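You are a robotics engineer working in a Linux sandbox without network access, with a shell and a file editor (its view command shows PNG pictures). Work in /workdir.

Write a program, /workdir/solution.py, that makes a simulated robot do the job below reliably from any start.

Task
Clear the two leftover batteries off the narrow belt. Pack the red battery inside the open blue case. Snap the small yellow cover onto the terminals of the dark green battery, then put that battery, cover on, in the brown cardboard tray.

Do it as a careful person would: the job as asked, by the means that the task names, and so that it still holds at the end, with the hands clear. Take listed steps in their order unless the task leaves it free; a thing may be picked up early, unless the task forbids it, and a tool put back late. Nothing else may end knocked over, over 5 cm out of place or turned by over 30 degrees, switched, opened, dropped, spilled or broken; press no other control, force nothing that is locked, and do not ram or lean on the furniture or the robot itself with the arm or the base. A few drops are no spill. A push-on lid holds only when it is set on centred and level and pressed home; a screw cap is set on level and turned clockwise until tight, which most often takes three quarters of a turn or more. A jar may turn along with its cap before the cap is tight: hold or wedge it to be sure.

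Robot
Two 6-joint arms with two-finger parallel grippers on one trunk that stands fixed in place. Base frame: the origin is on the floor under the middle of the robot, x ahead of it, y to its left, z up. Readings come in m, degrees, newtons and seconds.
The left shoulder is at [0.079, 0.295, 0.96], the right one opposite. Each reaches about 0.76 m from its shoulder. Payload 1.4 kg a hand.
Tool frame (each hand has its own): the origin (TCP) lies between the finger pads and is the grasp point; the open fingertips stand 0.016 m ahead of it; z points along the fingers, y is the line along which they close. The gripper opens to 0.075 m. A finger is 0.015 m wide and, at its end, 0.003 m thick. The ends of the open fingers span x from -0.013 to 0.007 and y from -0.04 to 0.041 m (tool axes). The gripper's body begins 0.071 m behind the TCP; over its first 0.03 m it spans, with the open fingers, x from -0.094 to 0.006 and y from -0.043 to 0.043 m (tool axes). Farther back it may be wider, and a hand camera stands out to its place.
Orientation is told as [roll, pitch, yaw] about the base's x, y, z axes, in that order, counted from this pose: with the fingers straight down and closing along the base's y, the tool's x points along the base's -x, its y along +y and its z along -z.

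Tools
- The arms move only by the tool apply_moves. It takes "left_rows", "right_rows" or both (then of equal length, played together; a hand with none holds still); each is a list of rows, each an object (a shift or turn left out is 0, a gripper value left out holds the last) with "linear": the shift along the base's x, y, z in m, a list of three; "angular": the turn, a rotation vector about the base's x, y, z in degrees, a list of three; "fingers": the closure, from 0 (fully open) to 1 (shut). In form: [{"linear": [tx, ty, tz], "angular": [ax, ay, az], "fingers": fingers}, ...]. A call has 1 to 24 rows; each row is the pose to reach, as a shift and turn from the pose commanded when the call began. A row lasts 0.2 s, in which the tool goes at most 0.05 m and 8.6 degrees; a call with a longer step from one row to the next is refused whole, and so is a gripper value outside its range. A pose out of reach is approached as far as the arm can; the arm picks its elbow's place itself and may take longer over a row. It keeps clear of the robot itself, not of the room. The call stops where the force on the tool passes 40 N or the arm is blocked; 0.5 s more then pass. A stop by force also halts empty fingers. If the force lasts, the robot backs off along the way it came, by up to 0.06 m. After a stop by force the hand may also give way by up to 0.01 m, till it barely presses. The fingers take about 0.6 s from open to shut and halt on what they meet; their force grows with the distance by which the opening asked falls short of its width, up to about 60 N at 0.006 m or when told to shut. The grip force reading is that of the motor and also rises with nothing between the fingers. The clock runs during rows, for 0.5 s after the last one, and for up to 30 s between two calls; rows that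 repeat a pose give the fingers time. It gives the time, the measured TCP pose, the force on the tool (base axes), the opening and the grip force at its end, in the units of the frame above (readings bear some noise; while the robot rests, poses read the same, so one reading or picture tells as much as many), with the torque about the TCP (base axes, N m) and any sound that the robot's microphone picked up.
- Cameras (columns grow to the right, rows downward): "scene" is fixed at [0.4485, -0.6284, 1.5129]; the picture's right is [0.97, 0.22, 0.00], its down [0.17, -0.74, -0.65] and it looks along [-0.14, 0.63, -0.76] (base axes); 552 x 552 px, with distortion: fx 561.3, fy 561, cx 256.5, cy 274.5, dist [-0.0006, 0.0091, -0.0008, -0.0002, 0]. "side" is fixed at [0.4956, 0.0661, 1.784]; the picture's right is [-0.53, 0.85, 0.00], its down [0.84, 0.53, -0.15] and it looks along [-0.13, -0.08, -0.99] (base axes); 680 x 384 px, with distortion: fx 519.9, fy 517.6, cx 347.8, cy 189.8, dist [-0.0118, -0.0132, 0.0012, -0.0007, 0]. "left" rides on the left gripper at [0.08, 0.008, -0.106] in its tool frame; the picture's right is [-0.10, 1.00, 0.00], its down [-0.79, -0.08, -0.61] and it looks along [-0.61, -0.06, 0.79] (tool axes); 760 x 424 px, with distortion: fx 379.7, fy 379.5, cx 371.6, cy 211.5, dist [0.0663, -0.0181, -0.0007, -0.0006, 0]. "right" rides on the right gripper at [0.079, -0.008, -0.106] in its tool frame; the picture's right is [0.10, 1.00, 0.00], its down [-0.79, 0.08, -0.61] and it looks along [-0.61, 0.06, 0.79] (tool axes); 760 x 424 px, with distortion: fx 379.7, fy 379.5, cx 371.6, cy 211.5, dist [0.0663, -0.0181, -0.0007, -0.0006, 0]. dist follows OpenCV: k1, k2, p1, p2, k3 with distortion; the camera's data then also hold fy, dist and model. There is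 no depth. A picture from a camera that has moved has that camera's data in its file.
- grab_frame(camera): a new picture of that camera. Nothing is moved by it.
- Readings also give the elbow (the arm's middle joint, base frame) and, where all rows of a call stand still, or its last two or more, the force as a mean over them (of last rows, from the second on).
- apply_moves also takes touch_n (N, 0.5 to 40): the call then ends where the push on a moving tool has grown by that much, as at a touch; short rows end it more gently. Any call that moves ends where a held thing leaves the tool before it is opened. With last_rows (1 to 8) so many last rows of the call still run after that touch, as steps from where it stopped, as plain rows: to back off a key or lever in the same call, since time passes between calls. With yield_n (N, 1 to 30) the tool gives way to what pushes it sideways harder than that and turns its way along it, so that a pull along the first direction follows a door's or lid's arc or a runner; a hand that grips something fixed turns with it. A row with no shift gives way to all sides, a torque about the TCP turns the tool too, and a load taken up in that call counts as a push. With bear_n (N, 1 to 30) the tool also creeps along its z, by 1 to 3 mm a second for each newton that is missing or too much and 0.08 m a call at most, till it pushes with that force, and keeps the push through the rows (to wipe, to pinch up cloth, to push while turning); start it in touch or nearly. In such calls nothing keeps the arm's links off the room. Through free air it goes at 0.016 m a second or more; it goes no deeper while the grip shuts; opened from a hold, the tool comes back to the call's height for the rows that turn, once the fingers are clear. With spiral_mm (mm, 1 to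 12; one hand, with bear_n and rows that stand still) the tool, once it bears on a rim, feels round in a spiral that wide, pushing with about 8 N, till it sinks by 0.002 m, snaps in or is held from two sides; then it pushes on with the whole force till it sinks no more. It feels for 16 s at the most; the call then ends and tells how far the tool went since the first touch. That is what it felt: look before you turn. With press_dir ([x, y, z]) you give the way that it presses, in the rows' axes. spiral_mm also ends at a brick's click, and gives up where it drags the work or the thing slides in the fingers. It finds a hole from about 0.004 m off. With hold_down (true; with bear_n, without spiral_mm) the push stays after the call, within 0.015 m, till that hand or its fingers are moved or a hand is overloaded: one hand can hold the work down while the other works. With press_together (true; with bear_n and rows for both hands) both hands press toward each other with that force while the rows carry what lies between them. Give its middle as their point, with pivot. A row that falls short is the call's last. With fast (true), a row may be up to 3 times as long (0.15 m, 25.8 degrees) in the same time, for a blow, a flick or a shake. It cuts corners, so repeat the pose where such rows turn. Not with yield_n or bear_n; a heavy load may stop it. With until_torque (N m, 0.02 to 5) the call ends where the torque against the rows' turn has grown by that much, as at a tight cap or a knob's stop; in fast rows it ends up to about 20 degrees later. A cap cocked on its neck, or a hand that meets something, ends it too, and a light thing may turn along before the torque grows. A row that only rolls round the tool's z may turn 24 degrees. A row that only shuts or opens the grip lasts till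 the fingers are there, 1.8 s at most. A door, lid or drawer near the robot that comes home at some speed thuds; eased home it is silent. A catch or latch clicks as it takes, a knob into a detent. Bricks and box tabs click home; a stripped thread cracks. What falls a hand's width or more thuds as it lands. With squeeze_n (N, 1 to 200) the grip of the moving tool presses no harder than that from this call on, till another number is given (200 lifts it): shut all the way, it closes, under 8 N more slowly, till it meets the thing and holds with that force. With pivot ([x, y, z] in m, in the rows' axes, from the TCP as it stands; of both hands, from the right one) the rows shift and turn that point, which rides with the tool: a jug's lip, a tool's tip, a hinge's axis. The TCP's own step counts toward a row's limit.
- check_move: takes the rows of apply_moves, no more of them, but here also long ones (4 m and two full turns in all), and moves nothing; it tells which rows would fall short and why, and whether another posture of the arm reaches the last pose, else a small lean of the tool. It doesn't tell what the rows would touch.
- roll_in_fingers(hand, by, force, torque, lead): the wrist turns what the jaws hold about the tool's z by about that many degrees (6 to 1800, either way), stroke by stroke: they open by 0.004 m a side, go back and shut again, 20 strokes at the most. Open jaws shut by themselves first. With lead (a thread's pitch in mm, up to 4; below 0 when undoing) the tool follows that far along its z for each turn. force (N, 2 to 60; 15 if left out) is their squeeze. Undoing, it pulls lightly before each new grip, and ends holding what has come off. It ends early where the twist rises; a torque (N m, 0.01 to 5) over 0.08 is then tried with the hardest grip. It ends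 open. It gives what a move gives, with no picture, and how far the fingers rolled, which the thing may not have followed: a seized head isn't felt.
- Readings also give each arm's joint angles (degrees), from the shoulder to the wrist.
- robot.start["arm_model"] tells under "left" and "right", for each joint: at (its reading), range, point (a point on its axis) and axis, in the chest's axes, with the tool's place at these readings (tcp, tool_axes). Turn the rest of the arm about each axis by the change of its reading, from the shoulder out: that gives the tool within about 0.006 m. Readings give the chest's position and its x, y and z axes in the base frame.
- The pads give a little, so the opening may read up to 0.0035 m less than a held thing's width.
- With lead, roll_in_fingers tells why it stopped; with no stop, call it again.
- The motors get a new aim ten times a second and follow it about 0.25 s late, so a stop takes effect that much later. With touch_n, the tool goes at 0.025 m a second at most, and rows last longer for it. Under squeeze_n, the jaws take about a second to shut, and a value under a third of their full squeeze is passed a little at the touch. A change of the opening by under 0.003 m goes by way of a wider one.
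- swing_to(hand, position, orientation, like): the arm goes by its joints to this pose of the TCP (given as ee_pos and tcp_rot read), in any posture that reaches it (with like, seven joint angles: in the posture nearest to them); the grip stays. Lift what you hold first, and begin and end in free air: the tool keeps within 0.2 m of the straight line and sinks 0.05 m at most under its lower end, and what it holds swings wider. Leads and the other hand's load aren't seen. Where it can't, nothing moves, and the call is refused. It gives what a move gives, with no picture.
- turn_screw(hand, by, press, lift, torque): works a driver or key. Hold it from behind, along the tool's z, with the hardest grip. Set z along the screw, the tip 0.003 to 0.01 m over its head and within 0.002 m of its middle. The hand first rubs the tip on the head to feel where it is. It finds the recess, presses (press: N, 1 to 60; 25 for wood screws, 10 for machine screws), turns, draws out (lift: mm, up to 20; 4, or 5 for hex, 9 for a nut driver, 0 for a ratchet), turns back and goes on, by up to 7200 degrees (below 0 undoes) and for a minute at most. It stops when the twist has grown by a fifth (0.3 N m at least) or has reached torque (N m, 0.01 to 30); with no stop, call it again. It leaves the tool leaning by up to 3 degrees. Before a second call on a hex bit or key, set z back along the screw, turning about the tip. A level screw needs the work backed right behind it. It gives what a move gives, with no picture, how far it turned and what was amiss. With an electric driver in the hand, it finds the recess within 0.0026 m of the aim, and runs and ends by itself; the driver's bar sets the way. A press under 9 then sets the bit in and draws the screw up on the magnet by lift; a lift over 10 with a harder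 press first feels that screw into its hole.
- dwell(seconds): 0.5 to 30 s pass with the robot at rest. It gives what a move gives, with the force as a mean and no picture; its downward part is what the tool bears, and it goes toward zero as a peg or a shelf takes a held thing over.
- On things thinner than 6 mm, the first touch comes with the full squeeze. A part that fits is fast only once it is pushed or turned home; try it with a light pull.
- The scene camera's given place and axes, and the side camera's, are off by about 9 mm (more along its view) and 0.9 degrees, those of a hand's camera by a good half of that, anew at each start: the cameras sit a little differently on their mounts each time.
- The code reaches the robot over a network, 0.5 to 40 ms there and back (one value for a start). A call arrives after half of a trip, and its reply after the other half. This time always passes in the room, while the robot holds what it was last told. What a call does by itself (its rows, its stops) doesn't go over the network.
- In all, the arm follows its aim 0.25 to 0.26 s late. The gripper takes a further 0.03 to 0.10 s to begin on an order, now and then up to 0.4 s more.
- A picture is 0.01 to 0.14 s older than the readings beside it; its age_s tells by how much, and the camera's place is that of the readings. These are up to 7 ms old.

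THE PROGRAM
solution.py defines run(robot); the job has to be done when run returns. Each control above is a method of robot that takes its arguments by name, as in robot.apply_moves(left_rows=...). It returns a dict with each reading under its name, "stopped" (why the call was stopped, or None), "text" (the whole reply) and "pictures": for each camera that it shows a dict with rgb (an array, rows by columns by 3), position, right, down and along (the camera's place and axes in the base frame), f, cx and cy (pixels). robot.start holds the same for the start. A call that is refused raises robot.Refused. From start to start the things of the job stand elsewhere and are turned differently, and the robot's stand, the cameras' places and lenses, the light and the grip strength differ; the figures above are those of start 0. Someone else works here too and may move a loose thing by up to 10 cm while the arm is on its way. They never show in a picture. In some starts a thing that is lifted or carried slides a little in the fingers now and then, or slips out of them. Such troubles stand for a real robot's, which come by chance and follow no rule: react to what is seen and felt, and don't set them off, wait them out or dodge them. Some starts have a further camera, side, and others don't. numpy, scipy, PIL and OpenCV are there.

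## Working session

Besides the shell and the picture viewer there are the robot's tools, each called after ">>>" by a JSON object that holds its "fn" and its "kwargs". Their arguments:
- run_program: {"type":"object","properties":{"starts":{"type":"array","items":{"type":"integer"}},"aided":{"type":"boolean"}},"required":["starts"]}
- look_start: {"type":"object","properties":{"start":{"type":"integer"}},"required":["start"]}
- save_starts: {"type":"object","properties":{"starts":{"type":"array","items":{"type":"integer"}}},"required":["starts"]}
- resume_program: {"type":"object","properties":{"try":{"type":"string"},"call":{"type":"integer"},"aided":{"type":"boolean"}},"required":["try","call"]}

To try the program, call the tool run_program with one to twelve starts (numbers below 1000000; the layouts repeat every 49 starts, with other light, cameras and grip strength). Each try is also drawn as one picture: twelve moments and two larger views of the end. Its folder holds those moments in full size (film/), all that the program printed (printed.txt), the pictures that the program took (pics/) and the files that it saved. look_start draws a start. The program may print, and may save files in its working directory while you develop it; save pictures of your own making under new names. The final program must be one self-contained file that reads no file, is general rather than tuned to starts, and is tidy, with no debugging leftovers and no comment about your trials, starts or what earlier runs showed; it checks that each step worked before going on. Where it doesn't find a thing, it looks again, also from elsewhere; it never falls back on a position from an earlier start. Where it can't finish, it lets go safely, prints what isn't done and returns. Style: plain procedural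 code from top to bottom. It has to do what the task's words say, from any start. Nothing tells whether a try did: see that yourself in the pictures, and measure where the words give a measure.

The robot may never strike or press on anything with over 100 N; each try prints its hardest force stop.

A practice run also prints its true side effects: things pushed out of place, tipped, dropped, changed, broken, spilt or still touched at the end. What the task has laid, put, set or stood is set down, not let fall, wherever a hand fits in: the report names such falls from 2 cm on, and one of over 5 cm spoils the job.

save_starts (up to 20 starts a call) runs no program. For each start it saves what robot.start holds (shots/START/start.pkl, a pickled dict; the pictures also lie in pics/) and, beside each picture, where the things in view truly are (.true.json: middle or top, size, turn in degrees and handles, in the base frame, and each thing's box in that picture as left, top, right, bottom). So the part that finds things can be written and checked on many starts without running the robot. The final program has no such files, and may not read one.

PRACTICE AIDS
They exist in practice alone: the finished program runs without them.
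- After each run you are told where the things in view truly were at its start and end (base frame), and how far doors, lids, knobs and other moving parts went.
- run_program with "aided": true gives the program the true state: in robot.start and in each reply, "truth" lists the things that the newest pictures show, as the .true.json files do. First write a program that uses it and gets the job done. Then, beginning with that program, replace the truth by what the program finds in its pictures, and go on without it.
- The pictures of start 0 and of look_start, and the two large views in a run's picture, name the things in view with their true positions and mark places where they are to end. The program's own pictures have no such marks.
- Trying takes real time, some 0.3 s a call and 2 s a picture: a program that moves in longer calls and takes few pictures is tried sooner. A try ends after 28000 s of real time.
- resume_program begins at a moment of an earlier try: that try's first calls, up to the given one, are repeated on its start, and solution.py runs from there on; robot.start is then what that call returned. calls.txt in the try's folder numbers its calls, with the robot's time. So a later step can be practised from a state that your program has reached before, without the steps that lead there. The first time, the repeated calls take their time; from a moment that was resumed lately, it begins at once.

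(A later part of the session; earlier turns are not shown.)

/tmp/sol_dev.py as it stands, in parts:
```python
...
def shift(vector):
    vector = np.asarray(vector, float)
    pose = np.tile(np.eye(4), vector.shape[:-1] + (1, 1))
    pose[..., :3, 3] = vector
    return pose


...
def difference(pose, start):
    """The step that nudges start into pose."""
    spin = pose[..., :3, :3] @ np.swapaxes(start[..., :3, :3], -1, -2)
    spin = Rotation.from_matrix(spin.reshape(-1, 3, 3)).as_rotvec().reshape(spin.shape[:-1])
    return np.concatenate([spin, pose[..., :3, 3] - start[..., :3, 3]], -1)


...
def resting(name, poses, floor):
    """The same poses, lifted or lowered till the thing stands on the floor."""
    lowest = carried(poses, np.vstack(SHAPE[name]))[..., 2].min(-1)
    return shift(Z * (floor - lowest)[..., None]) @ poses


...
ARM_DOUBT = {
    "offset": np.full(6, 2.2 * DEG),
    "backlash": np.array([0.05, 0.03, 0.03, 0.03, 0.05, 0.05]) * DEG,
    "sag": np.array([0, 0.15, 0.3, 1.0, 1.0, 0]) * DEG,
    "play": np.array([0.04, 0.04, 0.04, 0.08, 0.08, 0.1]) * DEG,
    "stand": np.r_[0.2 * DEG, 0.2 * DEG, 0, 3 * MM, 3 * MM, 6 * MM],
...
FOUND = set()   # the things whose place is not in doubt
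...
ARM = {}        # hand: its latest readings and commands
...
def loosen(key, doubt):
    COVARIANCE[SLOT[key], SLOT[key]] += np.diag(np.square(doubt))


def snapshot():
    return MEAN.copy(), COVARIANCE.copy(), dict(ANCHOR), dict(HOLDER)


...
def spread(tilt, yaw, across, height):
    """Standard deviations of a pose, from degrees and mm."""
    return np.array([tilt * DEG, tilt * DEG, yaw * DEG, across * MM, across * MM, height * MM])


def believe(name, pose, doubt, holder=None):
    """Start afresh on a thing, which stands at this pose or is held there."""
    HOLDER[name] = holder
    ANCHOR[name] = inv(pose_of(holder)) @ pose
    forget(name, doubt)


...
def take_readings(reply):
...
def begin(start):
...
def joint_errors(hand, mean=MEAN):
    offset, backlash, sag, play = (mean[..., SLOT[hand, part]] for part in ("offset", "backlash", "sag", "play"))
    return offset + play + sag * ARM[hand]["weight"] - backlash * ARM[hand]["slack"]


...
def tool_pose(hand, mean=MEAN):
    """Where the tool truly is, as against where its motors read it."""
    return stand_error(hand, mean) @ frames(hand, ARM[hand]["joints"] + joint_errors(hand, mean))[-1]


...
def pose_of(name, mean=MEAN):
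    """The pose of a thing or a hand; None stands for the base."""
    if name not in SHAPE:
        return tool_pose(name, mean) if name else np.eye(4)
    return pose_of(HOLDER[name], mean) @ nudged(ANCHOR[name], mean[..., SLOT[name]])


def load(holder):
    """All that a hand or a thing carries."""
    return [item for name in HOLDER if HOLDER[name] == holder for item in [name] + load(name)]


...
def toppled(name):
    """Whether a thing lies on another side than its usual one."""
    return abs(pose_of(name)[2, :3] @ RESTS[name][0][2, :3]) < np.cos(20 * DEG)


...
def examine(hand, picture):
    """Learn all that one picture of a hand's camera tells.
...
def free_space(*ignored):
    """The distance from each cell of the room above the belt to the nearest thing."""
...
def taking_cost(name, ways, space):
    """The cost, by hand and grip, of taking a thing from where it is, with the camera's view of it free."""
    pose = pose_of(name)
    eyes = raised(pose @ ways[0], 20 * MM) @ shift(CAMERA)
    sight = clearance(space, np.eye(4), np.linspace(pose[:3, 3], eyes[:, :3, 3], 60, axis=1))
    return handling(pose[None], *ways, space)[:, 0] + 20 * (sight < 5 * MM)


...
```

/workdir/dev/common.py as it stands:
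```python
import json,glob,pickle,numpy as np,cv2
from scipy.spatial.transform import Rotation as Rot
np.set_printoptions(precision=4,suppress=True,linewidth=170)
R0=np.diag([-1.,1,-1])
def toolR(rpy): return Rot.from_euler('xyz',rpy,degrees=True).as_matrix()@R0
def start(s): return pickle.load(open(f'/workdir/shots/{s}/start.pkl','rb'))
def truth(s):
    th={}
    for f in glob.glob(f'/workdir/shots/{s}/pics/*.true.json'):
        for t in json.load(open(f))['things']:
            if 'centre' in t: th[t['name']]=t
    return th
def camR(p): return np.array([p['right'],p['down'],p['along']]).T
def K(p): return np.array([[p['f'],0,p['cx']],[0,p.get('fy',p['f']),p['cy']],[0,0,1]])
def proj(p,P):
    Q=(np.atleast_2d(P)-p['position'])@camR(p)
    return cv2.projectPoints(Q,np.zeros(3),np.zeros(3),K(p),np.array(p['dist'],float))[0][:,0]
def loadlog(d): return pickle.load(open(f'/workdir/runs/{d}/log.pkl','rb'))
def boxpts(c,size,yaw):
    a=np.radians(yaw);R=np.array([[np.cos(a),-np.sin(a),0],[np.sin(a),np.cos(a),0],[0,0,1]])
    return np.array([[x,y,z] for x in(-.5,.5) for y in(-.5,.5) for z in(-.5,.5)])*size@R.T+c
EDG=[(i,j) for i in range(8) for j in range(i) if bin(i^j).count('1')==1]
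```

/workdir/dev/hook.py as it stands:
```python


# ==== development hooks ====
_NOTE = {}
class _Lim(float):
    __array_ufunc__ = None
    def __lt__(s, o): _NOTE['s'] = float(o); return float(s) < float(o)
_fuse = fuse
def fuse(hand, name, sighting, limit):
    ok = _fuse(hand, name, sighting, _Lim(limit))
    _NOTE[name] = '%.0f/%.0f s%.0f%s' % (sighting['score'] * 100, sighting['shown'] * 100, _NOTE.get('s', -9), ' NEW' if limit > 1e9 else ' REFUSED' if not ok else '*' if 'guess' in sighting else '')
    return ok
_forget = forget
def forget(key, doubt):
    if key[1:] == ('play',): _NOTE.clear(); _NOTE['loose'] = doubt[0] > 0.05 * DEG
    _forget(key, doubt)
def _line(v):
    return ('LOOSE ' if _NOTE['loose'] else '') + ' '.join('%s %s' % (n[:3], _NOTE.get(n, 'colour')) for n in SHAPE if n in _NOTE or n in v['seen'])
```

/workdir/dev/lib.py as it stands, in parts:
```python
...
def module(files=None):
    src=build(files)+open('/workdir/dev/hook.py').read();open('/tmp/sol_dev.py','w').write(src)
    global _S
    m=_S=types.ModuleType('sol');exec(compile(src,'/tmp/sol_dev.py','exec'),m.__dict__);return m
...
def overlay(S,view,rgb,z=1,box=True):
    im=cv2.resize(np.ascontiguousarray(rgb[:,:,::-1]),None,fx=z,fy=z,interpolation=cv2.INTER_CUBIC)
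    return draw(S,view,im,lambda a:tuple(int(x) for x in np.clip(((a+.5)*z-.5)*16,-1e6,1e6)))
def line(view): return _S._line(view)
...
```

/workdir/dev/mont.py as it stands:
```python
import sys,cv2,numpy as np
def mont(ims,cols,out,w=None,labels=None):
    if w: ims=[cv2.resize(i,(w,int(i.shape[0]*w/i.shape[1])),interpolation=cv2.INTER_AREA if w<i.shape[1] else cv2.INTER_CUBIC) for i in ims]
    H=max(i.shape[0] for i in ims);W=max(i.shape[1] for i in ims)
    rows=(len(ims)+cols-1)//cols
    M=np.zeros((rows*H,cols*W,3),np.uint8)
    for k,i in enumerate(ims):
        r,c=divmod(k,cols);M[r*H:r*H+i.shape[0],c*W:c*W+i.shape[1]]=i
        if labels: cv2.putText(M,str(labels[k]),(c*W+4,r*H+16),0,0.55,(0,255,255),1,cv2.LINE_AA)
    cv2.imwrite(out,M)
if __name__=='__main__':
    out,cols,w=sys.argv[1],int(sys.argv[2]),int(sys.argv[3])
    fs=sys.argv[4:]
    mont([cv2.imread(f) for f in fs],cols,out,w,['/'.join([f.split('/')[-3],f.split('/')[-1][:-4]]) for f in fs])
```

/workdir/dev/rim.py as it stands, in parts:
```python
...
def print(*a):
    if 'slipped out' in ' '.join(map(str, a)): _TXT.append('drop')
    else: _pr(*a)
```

```bash
cd /workdir; cat src/c_vision.py
```

```text
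# ---------------------------------------------------------------- seeing

def project(view, points):
    """The pixels of points that are given in the camera's frame."""
    depth = np.maximum(points[..., 2], 0.01)
    x, y = points[..., 0] / depth, points[..., 1] / depth
    k1, k2, p1, p2, k3 = view["dist"]
    r2 = np.minimum(x * x + y * y, 2)
    swell = 1 + r2 * (k1 + r2 * (k2 + r2 * k3)) + 2 * (p1 * y + p2 * x)
    return np.stack([view["f"] * (x * swell + p2 * r2) + view["cx"],
                     view["fy"] * (y * swell + p1 * r2) + view["cy"]], -1)


def sample(image, pixels, order=0):
    return map_coordinates(image, [pixels[..., 1], pixels[..., 0]], order=order)


def shrunk(mask, margin):
    return cv2.erode(np.uint8(mask), np.ones((2 * margin + 1,) * 2, np.uint8)) > 0


def silhouette(view, pose, parts, margin=0):
    """The pixels that convex parts cover, at a pose in the camera's frame."""
    mask = np.zeros(view["rgb"].shape[:2], np.uint8)
    for part in parts:
        pixels = np.clip(project(view, carried(pose, part)), -9999, 9999)
        cv2.fillConvexPoly(mask, cv2.convexHull(pixels.round().astype(np.int32)), 1)
    return ~shrunk(mask == 0, margin)


def finger_outlines(opening):
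    return [(FINGER + Y * opening / 2) * [1, side, 1] for side in (1, -1)]


def past_the_hand(view):
    """The pixels that the hand does not hide."""
    parts = []
    for finger in finger_outlines(ARM[view["hand"]]["opening"]):
        parts += [finger[1:], np.vstack([finger[[0, 1, 6]], finger[[0, 6]] - 0.02 * Z])]
    parts += [prism(100, 200, -75, -71) - 46 * MM * X, prism(100, 110, -75, -61) - 43 * MM * X]
    return ~silhouette(view, expected(view["hand"], "fingers")[0], parts, 3)


def balanced(view):
    """A picture's colours as shares of the belt's white; a dim and grainy one is smoothed between its edges."""
    arm, rgb = ARM[view["hand"]], view["rgb"].astype(np.float32)
    belt = grid(np.linspace(0.38, 0.8, 85), np.linspace(-0.45, 0.4, 121), [BELT_Z])
    pixels = project(view, carried(inv(camera_pose(view["hand"])), belt))
    colours = np.stack([sample(channel, pixels) for channel in cv2.split(cv2.blur(rgb, (5, 5)))], -1)
    colours = np.vstack([colours[colours.min(1) > 0], rgb[::60, ::60].reshape(-1, 3) + 1])
    white = np.median(colours[colours.min(1) >= 0.8 * np.percentile(colours.min(1), 92)], 0)
    arm["tints"].append(white / white.mean())
    rgb /= np.median(arm["tints"], 0) * white.mean()
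    grain = np.mean(abs(np.diff(rgb[..., 0] - rgb[..., 1])))
    arm["dim"] = grain > 0.025
    if arm["dim"]:
        rgb = cv2.GaussianBlur(rgb, (0, 0), 0.5)
        for _ in range(2):
            rgb = cv2.bilateralFilter(rgb, 0, 3 * grain, 5)
    return rgb


def prepare(hand, picture):
    """A picture with the pixels in each thing's colour marked."""
    view = {"fy": picture["f"], "dist": np.zeros(5), **picture, "hand": hand}
    view["rgb"] = balanced(view)
    smooth = cv2.GaussianBlur(view["rgb"], (0, 0), 1.1)
    red, green, blue = cv2.split(smooth)
    hue, vivid, bright = cv2.split(cv2.cvtColor(smooth, cv2.COLOR_RGB2HSV))
    colour = view["colour"] = {
        "tray": (abs(hue - 29) < 9) & (vivid > 0.35),
        "case": (abs(hue - 217) < 12) & (vivid > 0.4),
        "cover": (abs(hue - 48) < 8) & (vivid > 0.5) & (bright > 0.15),
        "green": (abs(hue - 138) < 30) & (vivid > 0.12) & (vivid * bright > 0.035),
        "red": (red - green > np.minimum(0.028, 0.008 + 0.05 * bright)) & (blue - green > 0.3 * (green - red))
        & (red > blue - 0.01),
    }
    dark = view["dark"] = (bright < 0.5) & ~colour["tray"] & ~colour["case"] & ~colour["green"]
    greenish = colour["green"] | (green - np.maximum(red, blue) > 0.015) & (bright < 0.7)
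    view["inside"] = dict(colour, green=greenish, red=colour["red"] | dark, gap=dark, fingers=dark)
    view["belt"] = (vivid < 0.16) & (bright > 0.5) & ~colour["red"]
    view["channels"], view["mouth"] = (red, green, blue), {name: np.zeros(dark.shape, bool) for name in RIM}
    return view


def peer_into(view, box):
    """A container's light tints its battery: in there, all that lacks the container's colour counts as that."""
    colour, (red, green, blue) = view["colour"], view["channels"]
    top = SHAPE[box][0][:, 2].max() / MM
    mouth = silhouette(view, expected(view["hand"], box)[0], [prism(*INSIDE[box][0] * 2 / MM, top, top)])
    lining = mouth & colour[box] & view["clear"]
    if lining.sum() < 100 + 0.4 * (mouth & view["clear"]).sum():
        return
    if box == "case":
        name, plain = "red", (blue - red < 0.45 * np.median((blue - red)[lining])) & ~colour["green"]
    else:
        warmth = (red - green) / (red + green + 0.01)
        name, plain = "green", warmth < 0.65 * np.median(warmth[lining])
    colour[name][mouth] = view["inside"][name][mouth] = (plain & ~colour["cover"])[mouth]
    colour[box][mouth] &= ~plain[mouth]
    view["mouth"][name] = mouth


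def outline(view, name, pose, parts):
    """Points along a thing's rim in its own frame, the rim's way there, and the points per edge."""
    edges = []
    if name == "fingers":
        first, second = finger_outlines(ARM[view["hand"]]["opening"])
        for finger in (first, second[::-1]):
            edges += [(a, b, []) for a, b in zip(finger, finger[1:])]
    else:
        rays = [carried(pose, part) @ view["camera"][:3, :3].T for part in parts]
        flat = [(ray[:, :2] / np.maximum(-ray[:, 2:], MM) * 1000).astype(np.float32) for ray in rays]
        hulls = [cv2.convexHull(corners, returnPoints=False)[:, 0] for corners in flat]
        for index in range(len(parts) if name == "cover" else 1):
            others = [project(view, carried(pose, part[hull])).astype(np.float32)
                      for part, hull in zip(parts, hulls) if part is not parts[index]]
            corners = parts[index][hulls[index]]
            edges += [(a, b, others) for a, b in zip(corners, np.roll(corners, -1, 0))]
    rows = []
    for a, b, others in edges:
        ends = carried(pose, np.array([a, b]))
        length = view["f"] * norm(np.subtract(*(ends / norm(ends, axis=1, keepdims=True))))
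        if length > 6:
            count = min(int(length / 3), 40)
            points = a + np.linspace(2.5 / length, 1 - 2.5 / length, count)[:, None] * (b - a)
            for point, pixel in zip(points, project(view, carried(pose, points)).tolist()):
                if all(cv2.pointPolygonTest(other, pixel, True) < -1.5 for other in others):
                    rows.append(np.r_[point, (b - a) / norm(b - a), count])
    rows = np.reshape(rows, (-1, 7))
    if name in HOME:    # a battery's glossy side mirrors the belt when it is seen edge on
        eye, half = inv(pose)[:2, 3], parts[0][:, :2].max(0)
        edge_on = abs((abs(eye) - half) / norm(pose[:3, 3]) - 0.11) < 0.11
        rows = rows[~(edge_on & (np.sign(eye) * rows[:, :2] > half - MM)).any(1)]
    return rows[:, :3], rows[:, 3:6], rows[:, 6]


def find_rim(view, name, mix, pixels, normals, window):
    """How far along each normal the picture shows the thing's rim, and whether it does."""
    steps = np.arange(-np.ceil(window) - 3, np.ceil(window) + 3.1, 0.5)
    line = pixels[:, None] + normals[:, None] * steps[:, None]
    beside = normals[:, None, ::-1] * [1, -1]
    colours = [cv2.remap(view["rgb"], np.float32(line + side * beside), None, cv2.INTER_LINEAR) for side in (-1, 0, 1)]
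    fall = -2 * gaussian_filter1d(np.mean(colours, 0) @ mix, 1.6, axis=1, order=1)
    inside, clear = sample(view["inside"][name], line), sample(view["clear"], line)
    beyond = ~sample(view["colour"].get(name, view["inside"][name]), line)
    score = fall * (fall >= np.roll(fall, 1, 1)) * (fall >= np.roll(fall, -1, 1)) * (fall > 0.025)
    score *= (np.roll(inside, 3, 1) | np.roll(inside, 6, 1)) & np.roll(beyond, -6, 1)
    score *= np.roll(clear, 3, 1) & np.roll(clear, -3, 1) & (abs(steps) <= window)
    best = np.clip((score / (1 + (steps / window) ** 2)).argmax(1), 1, len(steps) - 2)
    rows = np.arange(len(best))
    before, peak, after = (fall[rows, best + side] for side in (-1, 0, 1))
    between = 0.25 * (before - after) / np.minimum(before - 2 * peak + after, -1e-9)
    return steps[best] + np.clip(between, -0.5, 0.5), score[rows, best] > 0


def fit(view, name, start, doubt, window):
    """Fit a thing's outline to the picture, from a pose in the camera's frame with this covariance."""
    backdrop = view["colour"]["case"] if name == "red" else (view["channels"][2] < 0.33) & ~view["colour"]["cover"]
    place = view["camera"] @ start
    parts = [carried(inv(place), np.maximum(carried(place, part), [-9, -9, BELT_Z + BELT_NAP]))
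             for part in SHAPE.get(name, [])]
    open_to_view = unhidden(view, name)
    pose = start
    for window in np.geomspace(window, 2.5, 5 + int(window / 7)):
        points, ways, counts = outline(view, name, pose, parts)
        pixels = project(view, carried(pose, points))
        ways = project(view, carried(pose, points + 1e-5 * ways)) - pixels
        normals = ways[:, ::-1] * [-1, 1] / (norm(ways, axis=1, keepdims=True) + 1e-12)
        shown = sample(view["clear"], pixels) & sample(open_to_view, pixels - 3 * normals)
        if shown.sum() < 8:
            return None
        points, normals, counts, pixels = points[shown], normals[shown], counts[shown], pixels[shown]
        mix, halo, roughness = (DARK_RIM if sample(backdrop, pixels + 3 * normals).mean() > 0.15 else RIM)[name]
        offsets, found = find_rim(view, name, mix, pixels, normals, window)
        rim = pixels + normals * (offsets - halo)[:, None]
        blur = np.hypot(0.15, roughness * view["f"] / carried(pose, points)[:, 2])
        for scale in (0.6, 0.3, 0.2):
            poses = nudged(pose, np.vstack([np.zeros(6), 1e-6 * np.eye(6)]))
            misses = ((project(view, carried(poses, points)) - rim) * normals).sum(-1)
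            miss, effect = misses[0], (misses[1:] - misses[0]) / 1e-6
            trust = found / (0.3**2 + counts * blur**2 / 2) / (1 + (miss / (scale * window + blur)) ** 2) ** 2
            weight, slope = effect * trust @ effect.T, effect * trust @ miss
            sighting = {"pose": pose, "weight": weight, "slope": slope}
            pose = nudged(pose, -inv(np.eye(6) + doubt @ weight) @ (doubt @ slope + difference(pose, start)))
    matched = found & (abs(miss) < 1 + 2 * blur)
    overlap = 1.0
    if name in view["colour"]:
        shape = silhouette(view, pose, parts) & open_to_view
        touched = np.any([patch for patch in view["patches"] if (shape & patch).sum() > 0.1 * patch.sum()], 0)
        overlap = (shape & touched).sum() / max((shape | touched).sum(), 1)
    return dict(sighting, score=matched.mean() * overlap, shown=shown.mean())


def unhidden(view, name):
    """The pixels in which neither the hand nor another thing may stand in front of this one."""
    others = np.any([mask for other, mask in view["colour"].items() if other not in (name, "red")], 0)
    return view["clear"] & (~shrunk(others, 1) | shrunk(view["mouth"][name] & ~view["colour"]["cover"], 2))


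def hidden(view, name):
    """Whether something stands in front of nearly all of the place where a thing is expected."""
    shape = silhouette(view, expected(view["hand"], name)[0], SHAPE[name])
    return (shape & unhidden(view, name)).sum() < 0.3 * shape.sum()


def colour_shows(view, name):
    """Whether the picture has a small thing's colour where that is expected."""
    if name not in ANCHOR or name not in ("red", "green", "cover"):
        return False
    pose = expected(view["hand"], name)[0]
    shape = silhouette(view, pose, SHAPE[name]) & unhidden(view, name)
    about = silhouette(view, pose, SHAPE[name], int(2 * MM * view["f"] / norm(pose[:3, 3]))) & view["clear"]
    behind_battery = HOLDER[name] == "green" and pose[:3, 2] @ pose[:3, 3] > 0
    dark_end = view["dark"] & (name == "green" and toppled(name))
    return (view["inside"][name] | dark_end)[about].sum() > 30 + (0 if behind_battery else 0.5 * shape.sum())


def patches(view, name):
    """The largest patches in a thing's colour, with the holes that print and glare leave filled."""
    if name not in view["colour"]:
        return []
    mask = np.uint8(view["colour"][name] & view["clear"])
    mask = cv2.morphologyEx(mask, cv2.MORPH_OPEN, np.ones((3, 3), np.uint8))
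    bridge = int(9 * MM * view["f"] / max(view["camera"][2, 3] - BELT_Z, 0.12))
    _, groups = cv2.connectedComponents(cv2.dilate(mask, np.ones((bridge, bridge), np.uint8)))
    groups *= mask
    filled = []
    for group in 1 + np.argsort(-np.bincount(groups.ravel())[1:])[:5]:
        hull = cv2.convexHull(cv2.findNonZero(np.uint8(groups == group)))
        filled.append(cv2.fillConvexPoly(np.zeros_like(mask), hull, 1).astype(bool))
    open_to_view = unhidden(view, name) | (mask > 0)
    return [patch & open_to_view for patch in filled]


def floor_under(name, point):
    """The height of what a thing at this point would stand on."""
    for box, (half, floor) in INSIDE.items():
        if name not in INSIDE and box in ANCHOR and (abs(carried(inv(pose_of(box)), point)[0, :2]) < half).all():
            return BELT_Z + floor
    return BELT_Z


def belt_middle():
    """Roughly how far ahead the narrow belt runs, going by the things on it."""
    return np.median([pose_of(name)[0, 3] for name in ANCHOR] or [0.5])


def gap_guesses(view):
    """The pose of the longest dark slit that runs between two belts behind the things, if there is one."""
    lines = shift(grid(belt_middle() + np.arange(0, 0.2, 0.002), [0], [BELT_Z + BELT_NAP]))
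    lines = lines[:, None] @ turn(Z, np.arange(-10, 11) * DEG)
    pixels = project(view, carried(inv(view["camera"]) @ lines, grid([0], np.linspace(-0.38, 0.38, 100), [0])))
    dark, belt = sample(view["inside"]["gap"] & view["clear"], pixels), sample(view["belt"], pixels)
    slit = (dark & np.roll(belt, 6, 0) & np.roll(belt, -6, 0)).sum(-1)
    return [lines.reshape(-1, 4, 4)[gaussian_filter1d(1.0 * slit, 1.5, 0).argmax()]] if slit.max() > 15 else []


def guesses(view, name):
    """Resting poses at which a thing would cover a patch of its colour, the likeliest first."""
    eye, to_camera = view["camera"][:3, 3], inv(view["camera"])
    corners = np.vstack(SHAPE[name])
    size = np.sort(np.ptp(corners, axis=0))
    cell = norm(size) / 24
    cells = grid(np.arange(-32, 33), np.arange(-32, 33), [0]) * cell
    votes = np.float32(2 * np.any(view["patches"], 0) - 1) * unhidden(view, name)
    ranked = []
    for patch in view["patches"]:
        rows, columns = np.nonzero(patch)
        ray = view["camera"][:3, :3] @ [columns.mean() - view["cx"], rows.mean() - view["cy"], view["f"]]
        scale = (BELT_Z + size[0] / 2 - eye[2]) / min(ray[2], -1)
        middle = eye + scale * ray
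        if len(rows) * scale**2 < 0.2 * size[0] * size[2] or not (0.3 < middle[0] < 0.85 and abs(middle[1]) < 0.6):
            continue
        evidence = sample(votes, project(view, carried(to_camera, middle + cells)), 1).reshape(65, 65)
        for rest in RESTS[name]:
            poses = shift(middle) @ turn(Z, np.arange(0, 180, 10) * DEG) @ rest
            candidates = []
            for pose in resting(name, poses, floor_under(name, middle)):
                rays = carried(pose, corners) - eye
                shadow = (eye + rays * (middle[2] - eye[2]) / np.minimum(rays[:, 2:], -MM) - middle) / cell
                stencil = np.zeros((65, 65), np.float32)
                cv2.fillConvexPoly(stencil, cv2.convexHull(np.int32((shadow[:, 1::-1] + 32) * 16)), 1, shift=4)
                cover = cv2.filter2D(evidence, -1, stencil, borderType=cv2.BORDER_CONSTANT)
                candidates.append((cover.max(), shift(cells[cover.argmax()]) @ pose))
            scores = np.array([score for score, _ in candidates])
            peaks = np.flatnonzero((scores >= np.roll(scores, 1)) & (scores > np.roll(scores, -1)))
            ranked += [candidates[peak] for peak in peaks[np.argsort(-scores[peaks])[:2]]]
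    return [pose for score, pose in sorted(ranked, key=lambda entry: -entry[0])[:6] if score > 30]


def standing_doubt(name):
    """How well a thing's pose is known from the mere fact that it rests somewhere."""
    tilt, height = {"green": (1.0, 0.3), "red": (1, 0.6), "cover": (0.3, 0.2), "gap": (0.02, 0.1)}.get(name, (0.3, 0.5))
    return spread(tilt, 0.05 if name == "gap" else 60, 100, height) * ([1, 1, 1, 1, 0, 1] if name == "gap" else 1)


def search(view, name, misfit):
    """The best fit of a thing anywhere in the picture, if it is convincing.

    More is asked of it while the thing's colour shows at the known place, unless the outline is a misfit there.
    """
    known = snapshot()
    before = pose_of(name) if name in ANCHOR else UPRIGHT
    in_place = name in FOUND - FALLEN and not misfit and colour_shows(view, name) or name == "cover" and capped()
    best, least = None, 0.7 if in_place else 0.43 if name in FALLEN else 0.5
    for guess in gap_guesses(view) if name == "gap" else guesses(view, name):
        usual = np.allclose(guess[2, :3], RESTS[name][0][2, :3], atol=0.1)
        lengthwise = 0 if usual else 2
        if (usual or name == "green") and guess[:3, lengthwise] @ before[:3, lengthwise] < 0:
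            guess = nudged(guess, np.r_[np.pi * Z, 0, 0, 0])
        believe(name, guess, standing_doubt(name) * [1, 1, 0.2, 0.1, 0.1, 1])
        pose, effect = expected(view["hand"], name)
        window = np.clip(0.1 * norm(np.ptp(SHAPE[name][0], axis=0)) * view["f"] / norm(pose[:3, 3]), 5, 20)
        sighting = fit(view, name, pose, effect @ COVARIANCE @ effect.T, window)
        elsewhere = norm(guess[:2, 3] - before[:2, 3]) > 30 * MM and not in_place
        enough = 0.15 if name == "gap" else 0.45 if usual and (elsewhere or name in INSIDE) else 0.75
        if sighting and sighting["shown"] > enough:
            sighting["score"] -= 0 if usual or name in FALLEN - {"red"} else 0.1
            if sighting["score"] > (best["score"] if best else least):
                best = dict(sighting, guess=shift(guess[:3, 3]) if name == "gap" else guess)
    restore(known)
    return best


def follow(view, name):
    """Fit a thing near where it is expected."""
    pose, effect = expected(view["hand"], name)
    doubt = effect @ COVARIANCE @ effect.T
    window = 3 + 3 * np.sqrt(doubt[3, 3] + doubt[4, 4]) * view["f"] / norm(pose[:3, 3])
    return fit(view, name, pose, doubt, min(window, 25))


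def observe(view, name):
    """Bring what is known of a thing up to date; returns whether the picture shows it."""
    if name == "cover" and capped() and colour_shows(view, name):
        return True
    hand = view["hand"]
    view["camera"] = camera_pose(hand)
    view["patches"] = patches(view, name)
    tracked = name in FOUND or HOLDER.get(name) or name == "fingers"
    near = follow(view, name) if tracked else None
    score = near["score"] if near else 0
    on_rim = name in FOUND & FALLEN and propped(name, pose_of(name)) and colour_shows(view, name)
    if score < 0.65 and not on_rim and name not in ["fingers"] + load(hand):
        anywhere = search(view, name, near and near["shown"] > 0.75 and score < 0.15)
        if anywhere and anywhere["score"] > score + 0.15:
            if name not in FOUND or not fuse(hand, name, anywhere, 25):
                view["puzzling"] |= name in FOUND
                believe(name, anywhere["guess"], standing_doubt(name))
                fuse(hand, name, anywhere, np.inf)
                loosen(name, standing_doubt(name) * (1 - anywhere["shown"]) / 3)
            return True
    fitted = score > 0.4 and near["shown"] > 0.2
    if fitted and fuse(hand, name, near, 25):
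        return True
    view["puzzling"] |= fitted or name in load(hand)
    return tracked and not fitted and colour_shows(view, name)


def tell_ends(view):
    """The top of a toppled green battery is the end at which terminals and labels break its colour."""
    marks = np.vstack([grid(np.linspace(-9, 9, 7), np.linspace(-4, 4, 4), [21.5]),
                       grid(np.linspace(-9, 9, 7), [-8.3, 8.3], np.linspace(11, 19, 4))]) * MM
    poses = pose_of("green") @ np.array([UPRIGHT, shift(-2.6 * MM * Z) @ turn(X, np.pi)])
    rays = carried(inv(poses), view["camera"][None, :3, 3]) - marks
    facing = np.maximum((rays * np.trunc(marks / SHAPE["green"][0].max(0))).sum(-1) / norm(rays, axis=-1), 0)
    votes = np.where(view["colour"]["green"], -1.0, 2.0) * view["clear"]
    evidence = (facing * sample(votes, project(view, carried(inv(view["camera"]) @ poses, marks)))).sum(1)
    if evidence[1] > evidence[0] + 10:
        believe("green", poses[1], spread(1, 3, 2, 0.5))


def rejoin(view):
    """A cover that was not heard coming off, and has green behind it, is still on its battery."""
    battery = pose_of("cover") @ inv(SEAT)
    shape = silhouette(view, inv(view["camera"]) @ battery, SHAPE["green"]) & unhidden(view, "green")
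    if (shape & view["colour"]["green"]).sum() > 0.2 * shape.sum():
        believe("green", resting("green", battery, floor_under("green", battery[:3, 3])), spread(1, 5, 2, 0.5))
        believe("cover", pose_of("green") @ SEAT, SEAT_DOUBT, "green")
        view["seen"].add("green")


def filling(views, name, poses):
    """How well a battery at each of these poses, in its container's frame, fills its patch in all the views."""
    marks = grid(*[np.linspace(-1, 1, count) for count in (5, 4, 8)])
    points = carried(poses, marks[(abs(marks) == 1).sum(1) > 1] * SHAPE[name][0].max(0))
    within = (abs(points[..., :2]) < INSIDE[HOME[name]][0]).all(-1)
    low = points[..., 2] < SHAPE[HOME[name]][0][:, 2].max()
    compass, misfit = YAWS[:, :2, 0].T, 0
    for view in views:
        pixels = project(view, carried(view["container"], points))
        shown = sample(view["clear"], pixels) & ~(low & (sample(view["mouth"][name], pixels) != within))
        extents = (pixels @ compass).max(1, where=shown[..., None], initial=-9999)
        misfit += np.log1p((extents - (view["patch"] @ compass).max(0)) ** 2 / 4).mean(1)
    return np.exp(-misfit / len(views))


def fit_at_rim(views, name):
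    """The pose that best fills a battery's patches, be it on a floor, leaning or on the rim, and how well it does."""
    box, dice = pose_of(HOME[name]), np.random.default_rng(0)
    rim, sides = SHAPE[HOME[name]][0][:, 2].max(), np.array([FLAT, ON_EDGE])
    leaning = turn(X, np.r_[0, 30:75:5, 90] * DEG)[:, None] @ np.array([FLAT, turn(Z, 90 * DEG) @ ON_EDGE])
    poses = np.vstack([resting(name, sides, rim), *resting(name, leaning, INSIDE[HOME[name]][1] / 2 - rim)])
    poses = (shift((inv(box) @ pose_of(name))[:3, 3] * [1, 1, 0]) @ YAWS[:, None] @ poses).reshape(-1, 4, 4)
    scores = np.zeros(len(poses))
    for reach in np.geomspace(1, 0.02, 80):
        others = nudged(poses, reach * spread(0, 25, 20, 0) * dice.normal(size=(len(poses), 6)))
        rivals = filling(views, name, others)
        poses, scores = np.where((rivals > scores)[:, None, None], others, poses), np.maximum(rivals, scores)
    scores[poses[:, 2, 3] > rim / 3] *= 0.8     # it is likelier to lie than to stand out over the rim
    return box @ poses[scores.argmax()], scores.max()


def note_clutter(view):
    """Count the places where the belt looks bare, and those where something unknown darkens it."""
    unexplained = view["clear"].copy()
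    for name in ANCHOR:
        unexplained &= ~silhouette(view, expected(view["hand"], name)[0], SHAPE[name], 3) | (name == "gap")
    places = ROOM_CORNER + CELL * grid(*map(np.arange, ROOM_CELLS), [0])
    pixels = project(view, carried(inv(camera_pose(view["hand"])), places)).reshape(*ROOM_CELLS, 2)
    CLUTTER[:] += sample(unexplained * np.where(view["rgb"].min(2) < 0.35, 1.0, -3.0), pixels)


def examine(hand, picture):
    """Learn all that one picture of a hand's camera tells.

    Where it contradicts what was known, the arm is suspected first, and only then the things.
    """
    view = prepare(hand, picture)
    held = load(hand)
    known = snapshot()
    for looseness in (1, 5):
        restore(known)
        forget((hand, "play"), looseness * ARM_DOUBT["play"])
        view.update(puzzling=False, clear=np.ones(view["belt"].shape, bool))
        if held:
            loosen(held[0], looseness * SLIDE[held[0]])
        else:
            observe(view, "fingers")
        view["clear"] = past_the_hand(view)
        view["seen"] = {name for name in held if observe(view, name)}
        for name in held:
            view["clear"] &= ~silhouette(view, expected(hand, name)[0], SHAPE[name], 2)
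        for name in SHAPE:
            if name not in held and observe(view, name):
                view["seen"].add(name)
            if name in INSIDE and name in view["seen"] | FOUND:
                peer_into(view, name)
            if name == "green" and name in view["seen"] - set(held) and toppled(name):
                tell_ends(view)
            if name == "cover" and name in view["seen"] and snapped() and not (HOLDER["cover"] or HOLDER["green"]):
                rejoin(view)
        if not view["puzzling"]:
            break
    else:
        UPSETS.append("a puzzling picture")
    FOUND.update(view["seen"])
    note_clutter(view)
    return view
```

```bash
cd /workdir/dev; cat lib.py; cat > rq3.py <<'E'
from lib import *
import json
from numpy.linalg import inv
from scipy.spatial.transform import Rotation as R
S=module();st,_=pickle.load(open('/workdir/runs/062_start419378/log.pkl','rb'));S.begin(st)
D='/workdir/runs/061_start419378/pics/';rd={k:v for k,v in st.items() if k!='pictures'};ims={}
def ex(k,h,p):
    c0=S.tool_pose(h);v=S.examine(h,p);print(k,h[0],(S.difference(S.tool_pose(h),c0)[3:]*1e3).round(1),line(v),np.degrees(S.joint_errors(h)).round(1));ims[k]=overlay(S,v,p['rgb'])
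def pic(k,h,op=.075,D=D):
    f=D+'%03d_%s'%(k,h);p=json.load(open(f+'.json'));p['rgb']=cv2.imread(f+'.png')[...,::-1].copy()
    C=S.shift(p['position']);C[:3,:3]=R.from_matrix(np.transpose([p['right'],p['down'],p['along']])).as_matrix();T=C@inv(S.ARM[h]['mount'])
    rd.update({h+'_ee_pos':T[:3,3],h+'_tcp_rot':R.from_matrix((T@inv(S.FINGERS_DOWN))[:3,:3]).as_euler('xyz',degrees=True),h+'_opening':op});S.take_readings(rd);ex(k,h,p)
    T=S.tool_pose(h);print('    tool',T[:3,3].round(3),'h',np.degrees(np.arctan2(-T[0,1],T[1,1])).round(),'t',-np.degrees(np.arcsin(T[2,0])).round(),'q',np.degrees(S.ARM[h]['joints']).round())
for h in S.HANDS: ex(h,h,st['pictures'][h])
S.FOUND.clear()
for h in S.HANDS: S.loosen((h,'offset'),S.ARM_DOUBT['offset'])
F=sorted(f.split('/')[-1][:-4].split('_') for f in glob.glob(D+'*.png') if '/000_' not in f)
for k,h in F[:5]: pic(int(k),h)
pic(21,'left',.0605);pic(26,'left',.0605)
S.FOUND.discard('red')
pic(51,'left',.054)
cover, space = S.pose_of("cover"), S.free_space("cover")
print('rib,sides',[S.taking_cost("cover", ways("cover", cover), space).min() for ways in (S.rib_grips, S.body_grips)])
print({n:S.pose_of(n)[:2,3].round(3).tolist() for n in S.ANCHOR})
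pickle.dump(pickle.dumps((S.snapshot(), S.ARM, S.FOUND, np.int16(S.CLUTTER), S.CLICKS, S.FALLEN)),open('/tmp/s51.pkl','wb'))
pic(54,'left',.054);pic(59,'left',.0423);pic(76,'left',.0423)
print({n:S.pose_of(n)[:2,3].round(3).tolist() for n in S.ANCHOR})
pickle.dump(pickle.dumps((S.snapshot(), S.ARM, S.FOUND, np.int16(S.CLUTTER), S.CLICKS, S.FALLEN)),open('/tmp/s76.pkl','wb'))
S.ARM['left']['opening']=.026;S.believe('cover',S.pose_of('cover'),S.spread(.6,1,1,.4),'left')
pic(81,'left',.026)
pickle.dump(pickle.dumps((S.snapshot(), S.ARM, S.FOUND, np.int16(S.CLUTTER), S.CLICKS, S.FALLEN)),open('/tmp/s81.pkl','wb'))
print(S.pose_of('cover').round(3))
pic(87,'left',.026)
mont([cv2.resize(ims[w],(506,282)) for w in (51,54,59,76,81,87)],3,'m.png',None,['51','54','59','76','81','87'])
E
OMP_NUM_THREADS=1 timeout 300 python3 rq3.py
```

```text
import sys,types,glob,time
from common import *
from mont import mont
def build(files=None):
    return ''.join(open(f).read() for f in sorted(glob.glob('/workdir/src/[a-z]_*.py')) if files is None or f.split('/')[-1][0] in files)
def module(files=None):
    src=build(files)+open('/workdir/dev/hook.py').read();open('/tmp/sol_dev.py','w').write(src)
    global _S
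    m=_S=types.ModuleType('sol');exec(compile(src,'/tmp/sol_dev.py','exec'),m.__dict__);return m
NAMES={'terminal cover':'cover','used battery':'green','block battery':'red','battery case':'case','shipping tray':'tray'}
def draw(S,view,im,P):
    for n in S.ANCHOR:
        T=S.expected(view['hand'],n)[0]
        if n!='gap' and T[2,3]>.03:
            for part in S.SHAPE[n]:
                h=cv2.convexHull(S.project(view,S.carried(T,part)).astype(np.float32))[:,0]
                cv2.polylines(im,[np.array([P(a) for a in h],np.int32)],True,(0,255,0) if n in view['seen'] else (255,0,255),1,cv2.LINE_AA,4)
    return im
def overlay(S,view,rgb,z=1,box=True):
    im=cv2.resize(np.ascontiguousarray(rgb[:,:,::-1]),None,fx=z,fy=z,interpolation=cv2.INTER_CUBIC)
    return draw(S,view,im,lambda a:tuple(int(x) for x in np.clip(((a+.5)*z-.5)*16,-1e6,1e6)))
def line(view): return _S._line(view)
def zoom(S,view,rgb,n,r=None,out=300):
    if n not in S.ANCHOR: return None
    T=S.expected(view['hand'],n)[0];u=S.project(view,T[:3,3])
    if not(0<u[0]<760 and 0<u[1]<424) or T[2,3]<.04: return None
    r=r or (.02 if n=='cover' else .036)*380/T[2,3];z=out/2/r
    A=np.array([[z,0,out/2-z*u[0]],[0,z,out/2-z*u[1]]]);im=cv2.warpAffine(np.ascontiguousarray(rgb[:,:,::-1]),A,(out,out),flags=cv2.INTER_CUBIC)
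    return draw(S,view,im,lambda a:tuple(int(x) for x in np.clip((A@np.r_[a,1])*16,-1e6,1e6)))
def rundir(d): return sorted(glob.glob('/workdir/runs/'+(d if '_' in d else '*_start'+d)))[-1]
def pictures(d):
    """yields (call number, camera, picture, reply, state) of a logged run"""
    d=rundir(d);st,L=pickle.load(open(d+'/log.pkl','rb'))
    fs=[f for f in sorted(glob.glob(d+'/pics/*.png'),key=lambda f:int(f.split('/')[-1].split('_')[0])) if not f.split('/')[-1].startswith('000_')]
    G=[(k+1,x) for k,x in enumerate(L) if x[0]=='grab_frame']
    fs=fs[len(fs)-len(G):]
    for f,(k,x) in zip(fs,G):
        c=x[1]['camera'];assert c in f
        yield k,c,(lambda f=f,x=x,c=c:dict(x[2]['pictures'][c],rgb=cv2.imread(f)[:,:,::-1].copy())),x[2],x[3]
def setstate(S,state):
    known,arm,*more=pickle.loads(state);S.restore(known);S.FOUND.clear();S.FOUND.update(more[0] if more else known[2]);S.CLUTTER[:]=more[1] if more else 0;S.ARM.clear();S.ARM.update(arm);S.CLICKS[:]=more[2] if len(more)>2 else ['snap']*(S.HOLDER.get('cover')=='green')
    S.FALLEN.clear();S.FALLEN.update(more[3] if len(more)>3 else [])
left l [2.1 0.3 8.8] gap 92/32 s1 NEW gre 63/100 s-1 NEW red 82/100 s0 NEW [ 1.8 -1.1 -1.  -0.  -2.8  1.5]
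right r [-2.5 -7.1 -3.1] tra 84/72 s-1 NEW cas 96/91 s2 NEW gap 87/29 s3 gre 74/100 s8* cov 68/100 s0 NEW red 73/100 s6 [-0.8  1.   0.3  0.9  1.6  5.3]
4 r [-2.5  2.1  4.7] cas 91/59 s0 NEW gap 100/29 s0 NEW gre 82/100 s2 NEW cov 80/100 s3 NEW red 82/100 s0 NEW [-0.3  0.5  0.2  1.6  1.9  5.4]
    tool [ 0.44  -0.122  0.895] h 25.0 t 0.0 q [ 26.  46. -30. -18.  -2.  -6.]
6 r [-3.7  4.6 -0.1] tra 87/73 s0 NEW gap 78/22 s0 gre 67/100 s2 [0.1 0.2 0.7 1.9 2.5 5.1]
    tool [ 0.424 -0.284  0.893] h 3.0 t -0.0 q [  3.  32.  -8. -27.  -2.  -5.]
10 l [-13.6 -17.   -9.7] cas 95/83 s4 gap 96/35 s4 cov colour red 70/75 s2 [ 2.3 -3.3  3.4 -3.3 -3.3  0.8]
    tool [0.406 0.251 0.88 ] h -6.0 t -0.0 q [-10.  34.  -5. -25.   3.   1.]
13 l [ -0.6 -12.3  -7.5] tra 67/32 s6 cas 99/61 s3 gap 95/51 s1 gre 70/100 s12 red 58/100 s1 [ 0.8 -0.5  0.7 -3.4 -2.5  3. ]
    tool [0.44  0.094 0.885] h -26.0 t 0.0 q [-29.  54. -41.  -9.   3.  -1.]
15 l [ 1.1  1.2 -0.9] tra 87/53 s0 cas 98/31 s7 gap 91/27 s0 gre 90/45 s0 cov 67/100 s5 red 80/100 s1 [ 0.9 -0.   0.2 -3.1 -2.8  2.5]
    tool [0.498 0.165 0.796] h -78.0 t 20.0 q [-16.  48. -10. -44. -15. -63.]
21 l [ 1.   0.7 -0.5] tra 88/44 s2 cas 90/36 s3 gap 95/23 s0 cov 67/100 s1 red colour [ 1.1  0.1 -0.1 -2.9 -2.9  2.4]
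    tool [0.5   0.165 0.772] h -77.0 t 20.0 q [-16.  50.  -8. -49. -15. -63.]
26 l [-0.1 -0.4 -0. ] tra 68/35 s0 cas 84/35 s1 cov 59/100 s1 red colour [ 1.2  0.2 -0.1 -3.  -2.9  2.5]
    tool [0.498 0.165 0.756] h -78.0 t 20.0 q [-17.  52.  -8. -50. -15. -63.]
51 l [ 0.2 -2.   0. ] cas 97/96 s2 gap 100/28 s0 red 87/65 s0 NEW [ 0.7  0.1  0.3 -3.5 -3.   2.7]
    tool [0.533 0.261 0.807] h 29.0 t 20.0 q [ -7.  47. -12. -49.  15.  31.]
rib,sides [np.float64(1.5774142527522423), np.float64(7.956504589944605)]
{'gap': [0.657, 0.0], 'green': [0.614, -0.021], 'red': [0.535, 0.265], 'tray': [0.557, -0.251], 'case': [0.54, 0.264], 'cover': [0.527, -0.108]}
54 l [-1.3  0.  -0.6] tra 40/81 s1 cov 69/100 s2 [ 0.8  0.3  0.1 -3.1 -2.7  2.8]
    tool [ 0.526 -0.101  0.789] h -90.0 t 49.0 q [-34.  74. -51. -53. -37. -48.]
59 l [-0.2 -0.3  0.2] cov 62/100 s2 [ 0.7  0.4 -0.  -3.1 -2.8  2.9]
    tool [ 0.526 -0.103  0.779] h -90.0 t 50.0 q [-34.  75. -51. -54. -38. -48.]
76 l [ 0.3  0.1 -0. ] cov colour [ 0.5  0.4 -0.  -3.2 -2.7  2.8]
    tool [ 0.527 -0.103  0.752] h -91.0 t 50.0 q [-33.  79. -51. -57. -38. -48.]
{'gap': [0.658, 0.0], 'green': [0.615, -0.022], 'red': [0.536, 0.264], 'tray': [0.558, -0.251], 'case': [0.54, 0.264], 'cover': [0.528, -0.109]}
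81 l [-0. -0. -0.] cov 46/100 s9 [ 0.6  0.5 -0.  -3.3 -2.8  2.8]
    tool [ 0.528 -0.103  0.773] h -90.0 t 50.0 q [-33.  76. -52. -55. -38. -48.]
[[ 0.022 -1.    -0.009  0.528]
 [ 1.     0.022 -0.006 -0.11 ]
 [ 0.006 -0.008  1.     0.764]
 [ 0.     0.     0.     1.   ]]
87 l [ 0.5  1.  -0.6] tra 63/88 s3 cov 47/100 s2 [ 0.6  0.5 -0.  -3.2 -2.6  2.8]
    tool [ 0.532 -0.104  0.808] h -90.0 t 50.0 q [-33.  75. -57. -48. -38. -48.]
```

View /workdir/dev/m.png

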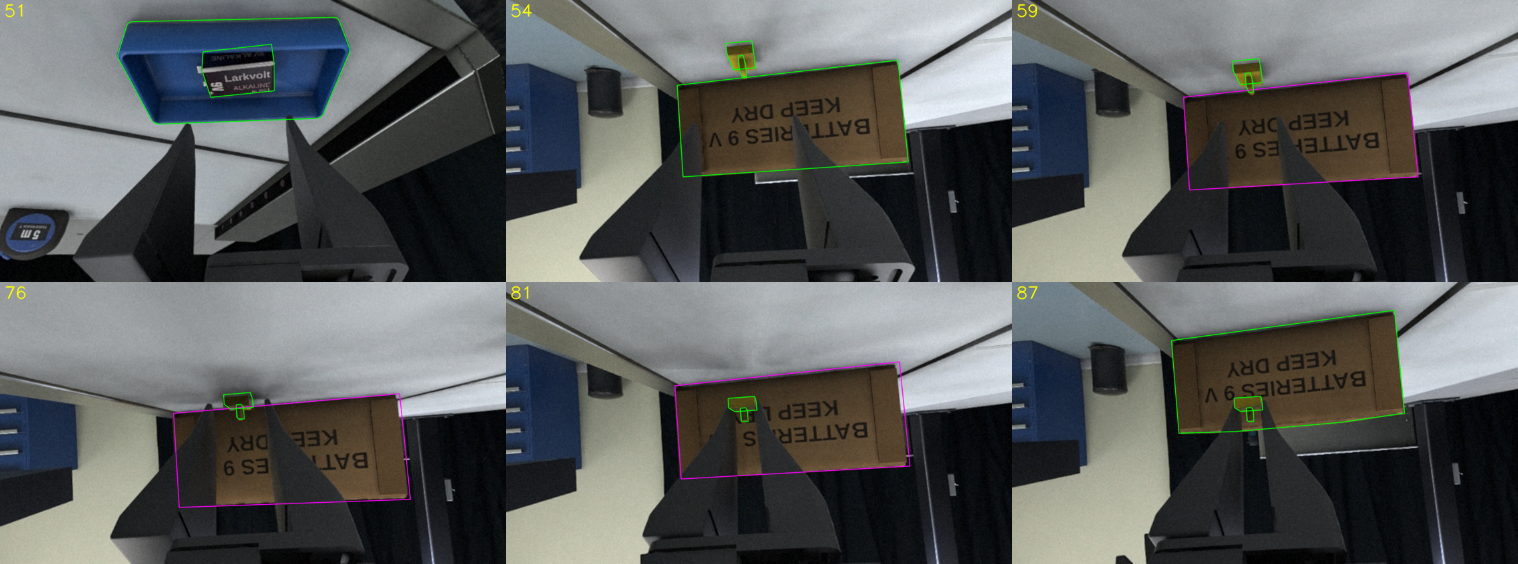

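```bash
cd /workdir/dev; python3 - <<'E'
s=open('rq3.py').read()
i=s.index("pic(21,'left'")
s=s[:i]+'''def cv(): print('       cover',S.pose_of('cover')[:3,3].round(4),S.pose_of('cover')[2,:3].round(2),S.toppled('cover'),'cover' in S.FOUND)
pic(21,'left',.0605);cv();pic(26,'left',.0605);cv()
S.ARM['left']['opening']=.0477;S.believe('red',S.pose_of('red'),S.spread(.6,1,1,.4),'left')
for k in (31,34,38): pic(k,'left',.0477);cv()
S.believe('red',S.resting('red',S.pose_of('red'),.738),S.spread(1,3,2,.7))
pic(51,'left',.0547);cv()
cover, space = S.pose_of("cover"), S.free_space("cover")
print('rib,sides',[S.taking_cost("cover", ways("cover", cover), space).min() for ways in (S.rib_grips, S.body_grips)])
def save(k): pickle.dump(pickle.dumps((S.snapshot(), S.ARM, S.FOUND, np.int16(S.CLUTTER), S.CLICKS, S.FALLEN)),open('/tmp/s%d.pkl'%k,'wb'))
save(51)
pic(54,'left',.0547);cv();pic(59,'left',.02975);cv();pic(76,'left',.02975);cv();save(76)
mont([cv2.resize(ims[w],(506,282)) for w in (15,21,26,31,34,38,54,59,76)],3,'m.png',None,'15,21,26,31,34,38,54,59,76'.split(','))
'''
open('rq3.py','w').write(s)
E
OMP_NUM_THREADS=1 timeout 300 python3 rq3.py | grep -v '  tool'
```

```text
left l [2.1 0.3 8.8] gap 92/32 s1 NEW gre 63/100 s-1 NEW red 82/100 s0 NEW [ 1.8 -1.1 -1.  -0.  -2.8  1.5]
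right r [-2.5 -7.1 -3.1] tra 84/72 s-1 NEW cas 96/91 s2 NEW gap 87/29 s3 gre 74/100 s8* cov 68/100 s0 NEW red 73/100 s6 [-0.8  1.   0.3  0.9  1.6  5.3]
4 r [-2.5  2.1  4.7] cas 91/59 s0 NEW gap 100/29 s0 NEW gre 82/100 s2 NEW cov 80/100 s3 NEW red 82/100 s0 NEW [-0.3  0.5  0.2  1.6  1.9  5.4]
6 r [-3.7  4.6 -0.1] tra 87/73 s0 NEW gap 78/22 s0 gre 67/100 s2 [0.1 0.2 0.7 1.9 2.5 5.1]
10 l [-13.6 -17.   -9.7] cas 95/83 s4 gap 96/35 s4 cov colour red 70/75 s2 [ 2.3 -3.3  3.4 -3.3 -3.3  0.8]
13 l [ -0.6 -12.3  -7.5] tra 67/32 s6 cas 99/61 s3 gap 95/51 s1 gre 70/100 s12 red 58/100 s1 [ 0.8 -0.5  0.7 -3.4 -2.5  3. ]
15 l [ 1.1  1.2 -0.9] tra 87/53 s0 cas 98/31 s7 gap 91/27 s0 gre 90/45 s0 cov 67/100 s5 red 80/100 s1 [ 0.9 -0.   0.2 -3.1 -2.8  2.5]
21 l [ 1.   0.7 -0.5] tra 88/44 s2 cas 90/36 s3 gap 95/23 s0 cov 67/100 s1 red colour [ 1.1  0.1 -0.1 -2.9 -2.9  2.4]
       cover [ 0.528  -0.107   0.7408] [-0. -0.  1.] False True
26 l [-0.1 -0.4 -0. ] tra 68/35 s0 cas 84/35 s1 cov 59/100 s1 red colour [ 1.2  0.2 -0.1 -3.  -2.9  2.5]
       cover [ 0.5283 -0.1071  0.7408] [-0. -0.  1.] False True
31 l [0.2 0.3 0.3] LOOSE tra 80/35 s0 cas 90/36 s0 gap 100/23 s0 cov 64/100 s1 red colour [ 1.1  0.3 -0.1 -3.  -2.9  2.3]
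       cover [ 0.5282 -0.107   0.7408] [-0.01 -0.    1.  ] False True
34 l [-0.7 -4.8 -0.3] cas 97/83 s8 red 80/75 s0 [ 0.4 -0.3  0.8 -3.6 -3.1  2.9]
       cover [ 0.526  -0.1082  0.7408] [-0.01 -0.    1.  ] False True
38 l [-0.3  0.3 -0.2] cas 95/88 s0 gap 100/27 s0 red 80/65 s0 [ 0.7 -0.4  0.9 -3.6 -3.   2.9]
       cover [ 0.526  -0.108   0.7408] [-0.01 -0.    1.  ] False True
51 l [0.2 0.1 0.1] cas 96/97 s2 gap 100/28 s0 red 87/66 s0 [ 0.7 -0.4  0.8 -3.5 -3.1  2.8]
       cover [ 0.5266 -0.1076  0.7408] [-0.01 -0.    1.  ] False True
rib,sides [np.float64(1.5734245102490114), np.float64(7.897541474570166)]
54 l [-0.8  0.8 -0.4] tra 41/81 s1 cov 67/100 s2 [ 0.6 -0.   0.5 -3.2 -2.6  3. ]
       cover [ 0.5268 -0.1081  0.7408] [-0.01  0.    1.  ] False True
59 l [-0.5 -0.3  0.2] cov 62/100 s2 [ 0.5  0.1  0.4 -3.2 -2.6  3. ]
       cover [ 0.5269 -0.1082  0.7408] [-0.01  0.    1.  ] False True
76 l [ 0.3  0.1 -0. ] cov colour [ 0.4  0.1  0.4 -3.2 -2.6  3. ]
       cover [ 0.5269 -0.1082  0.7408] [-0.01  0.    1.  ] False True
```

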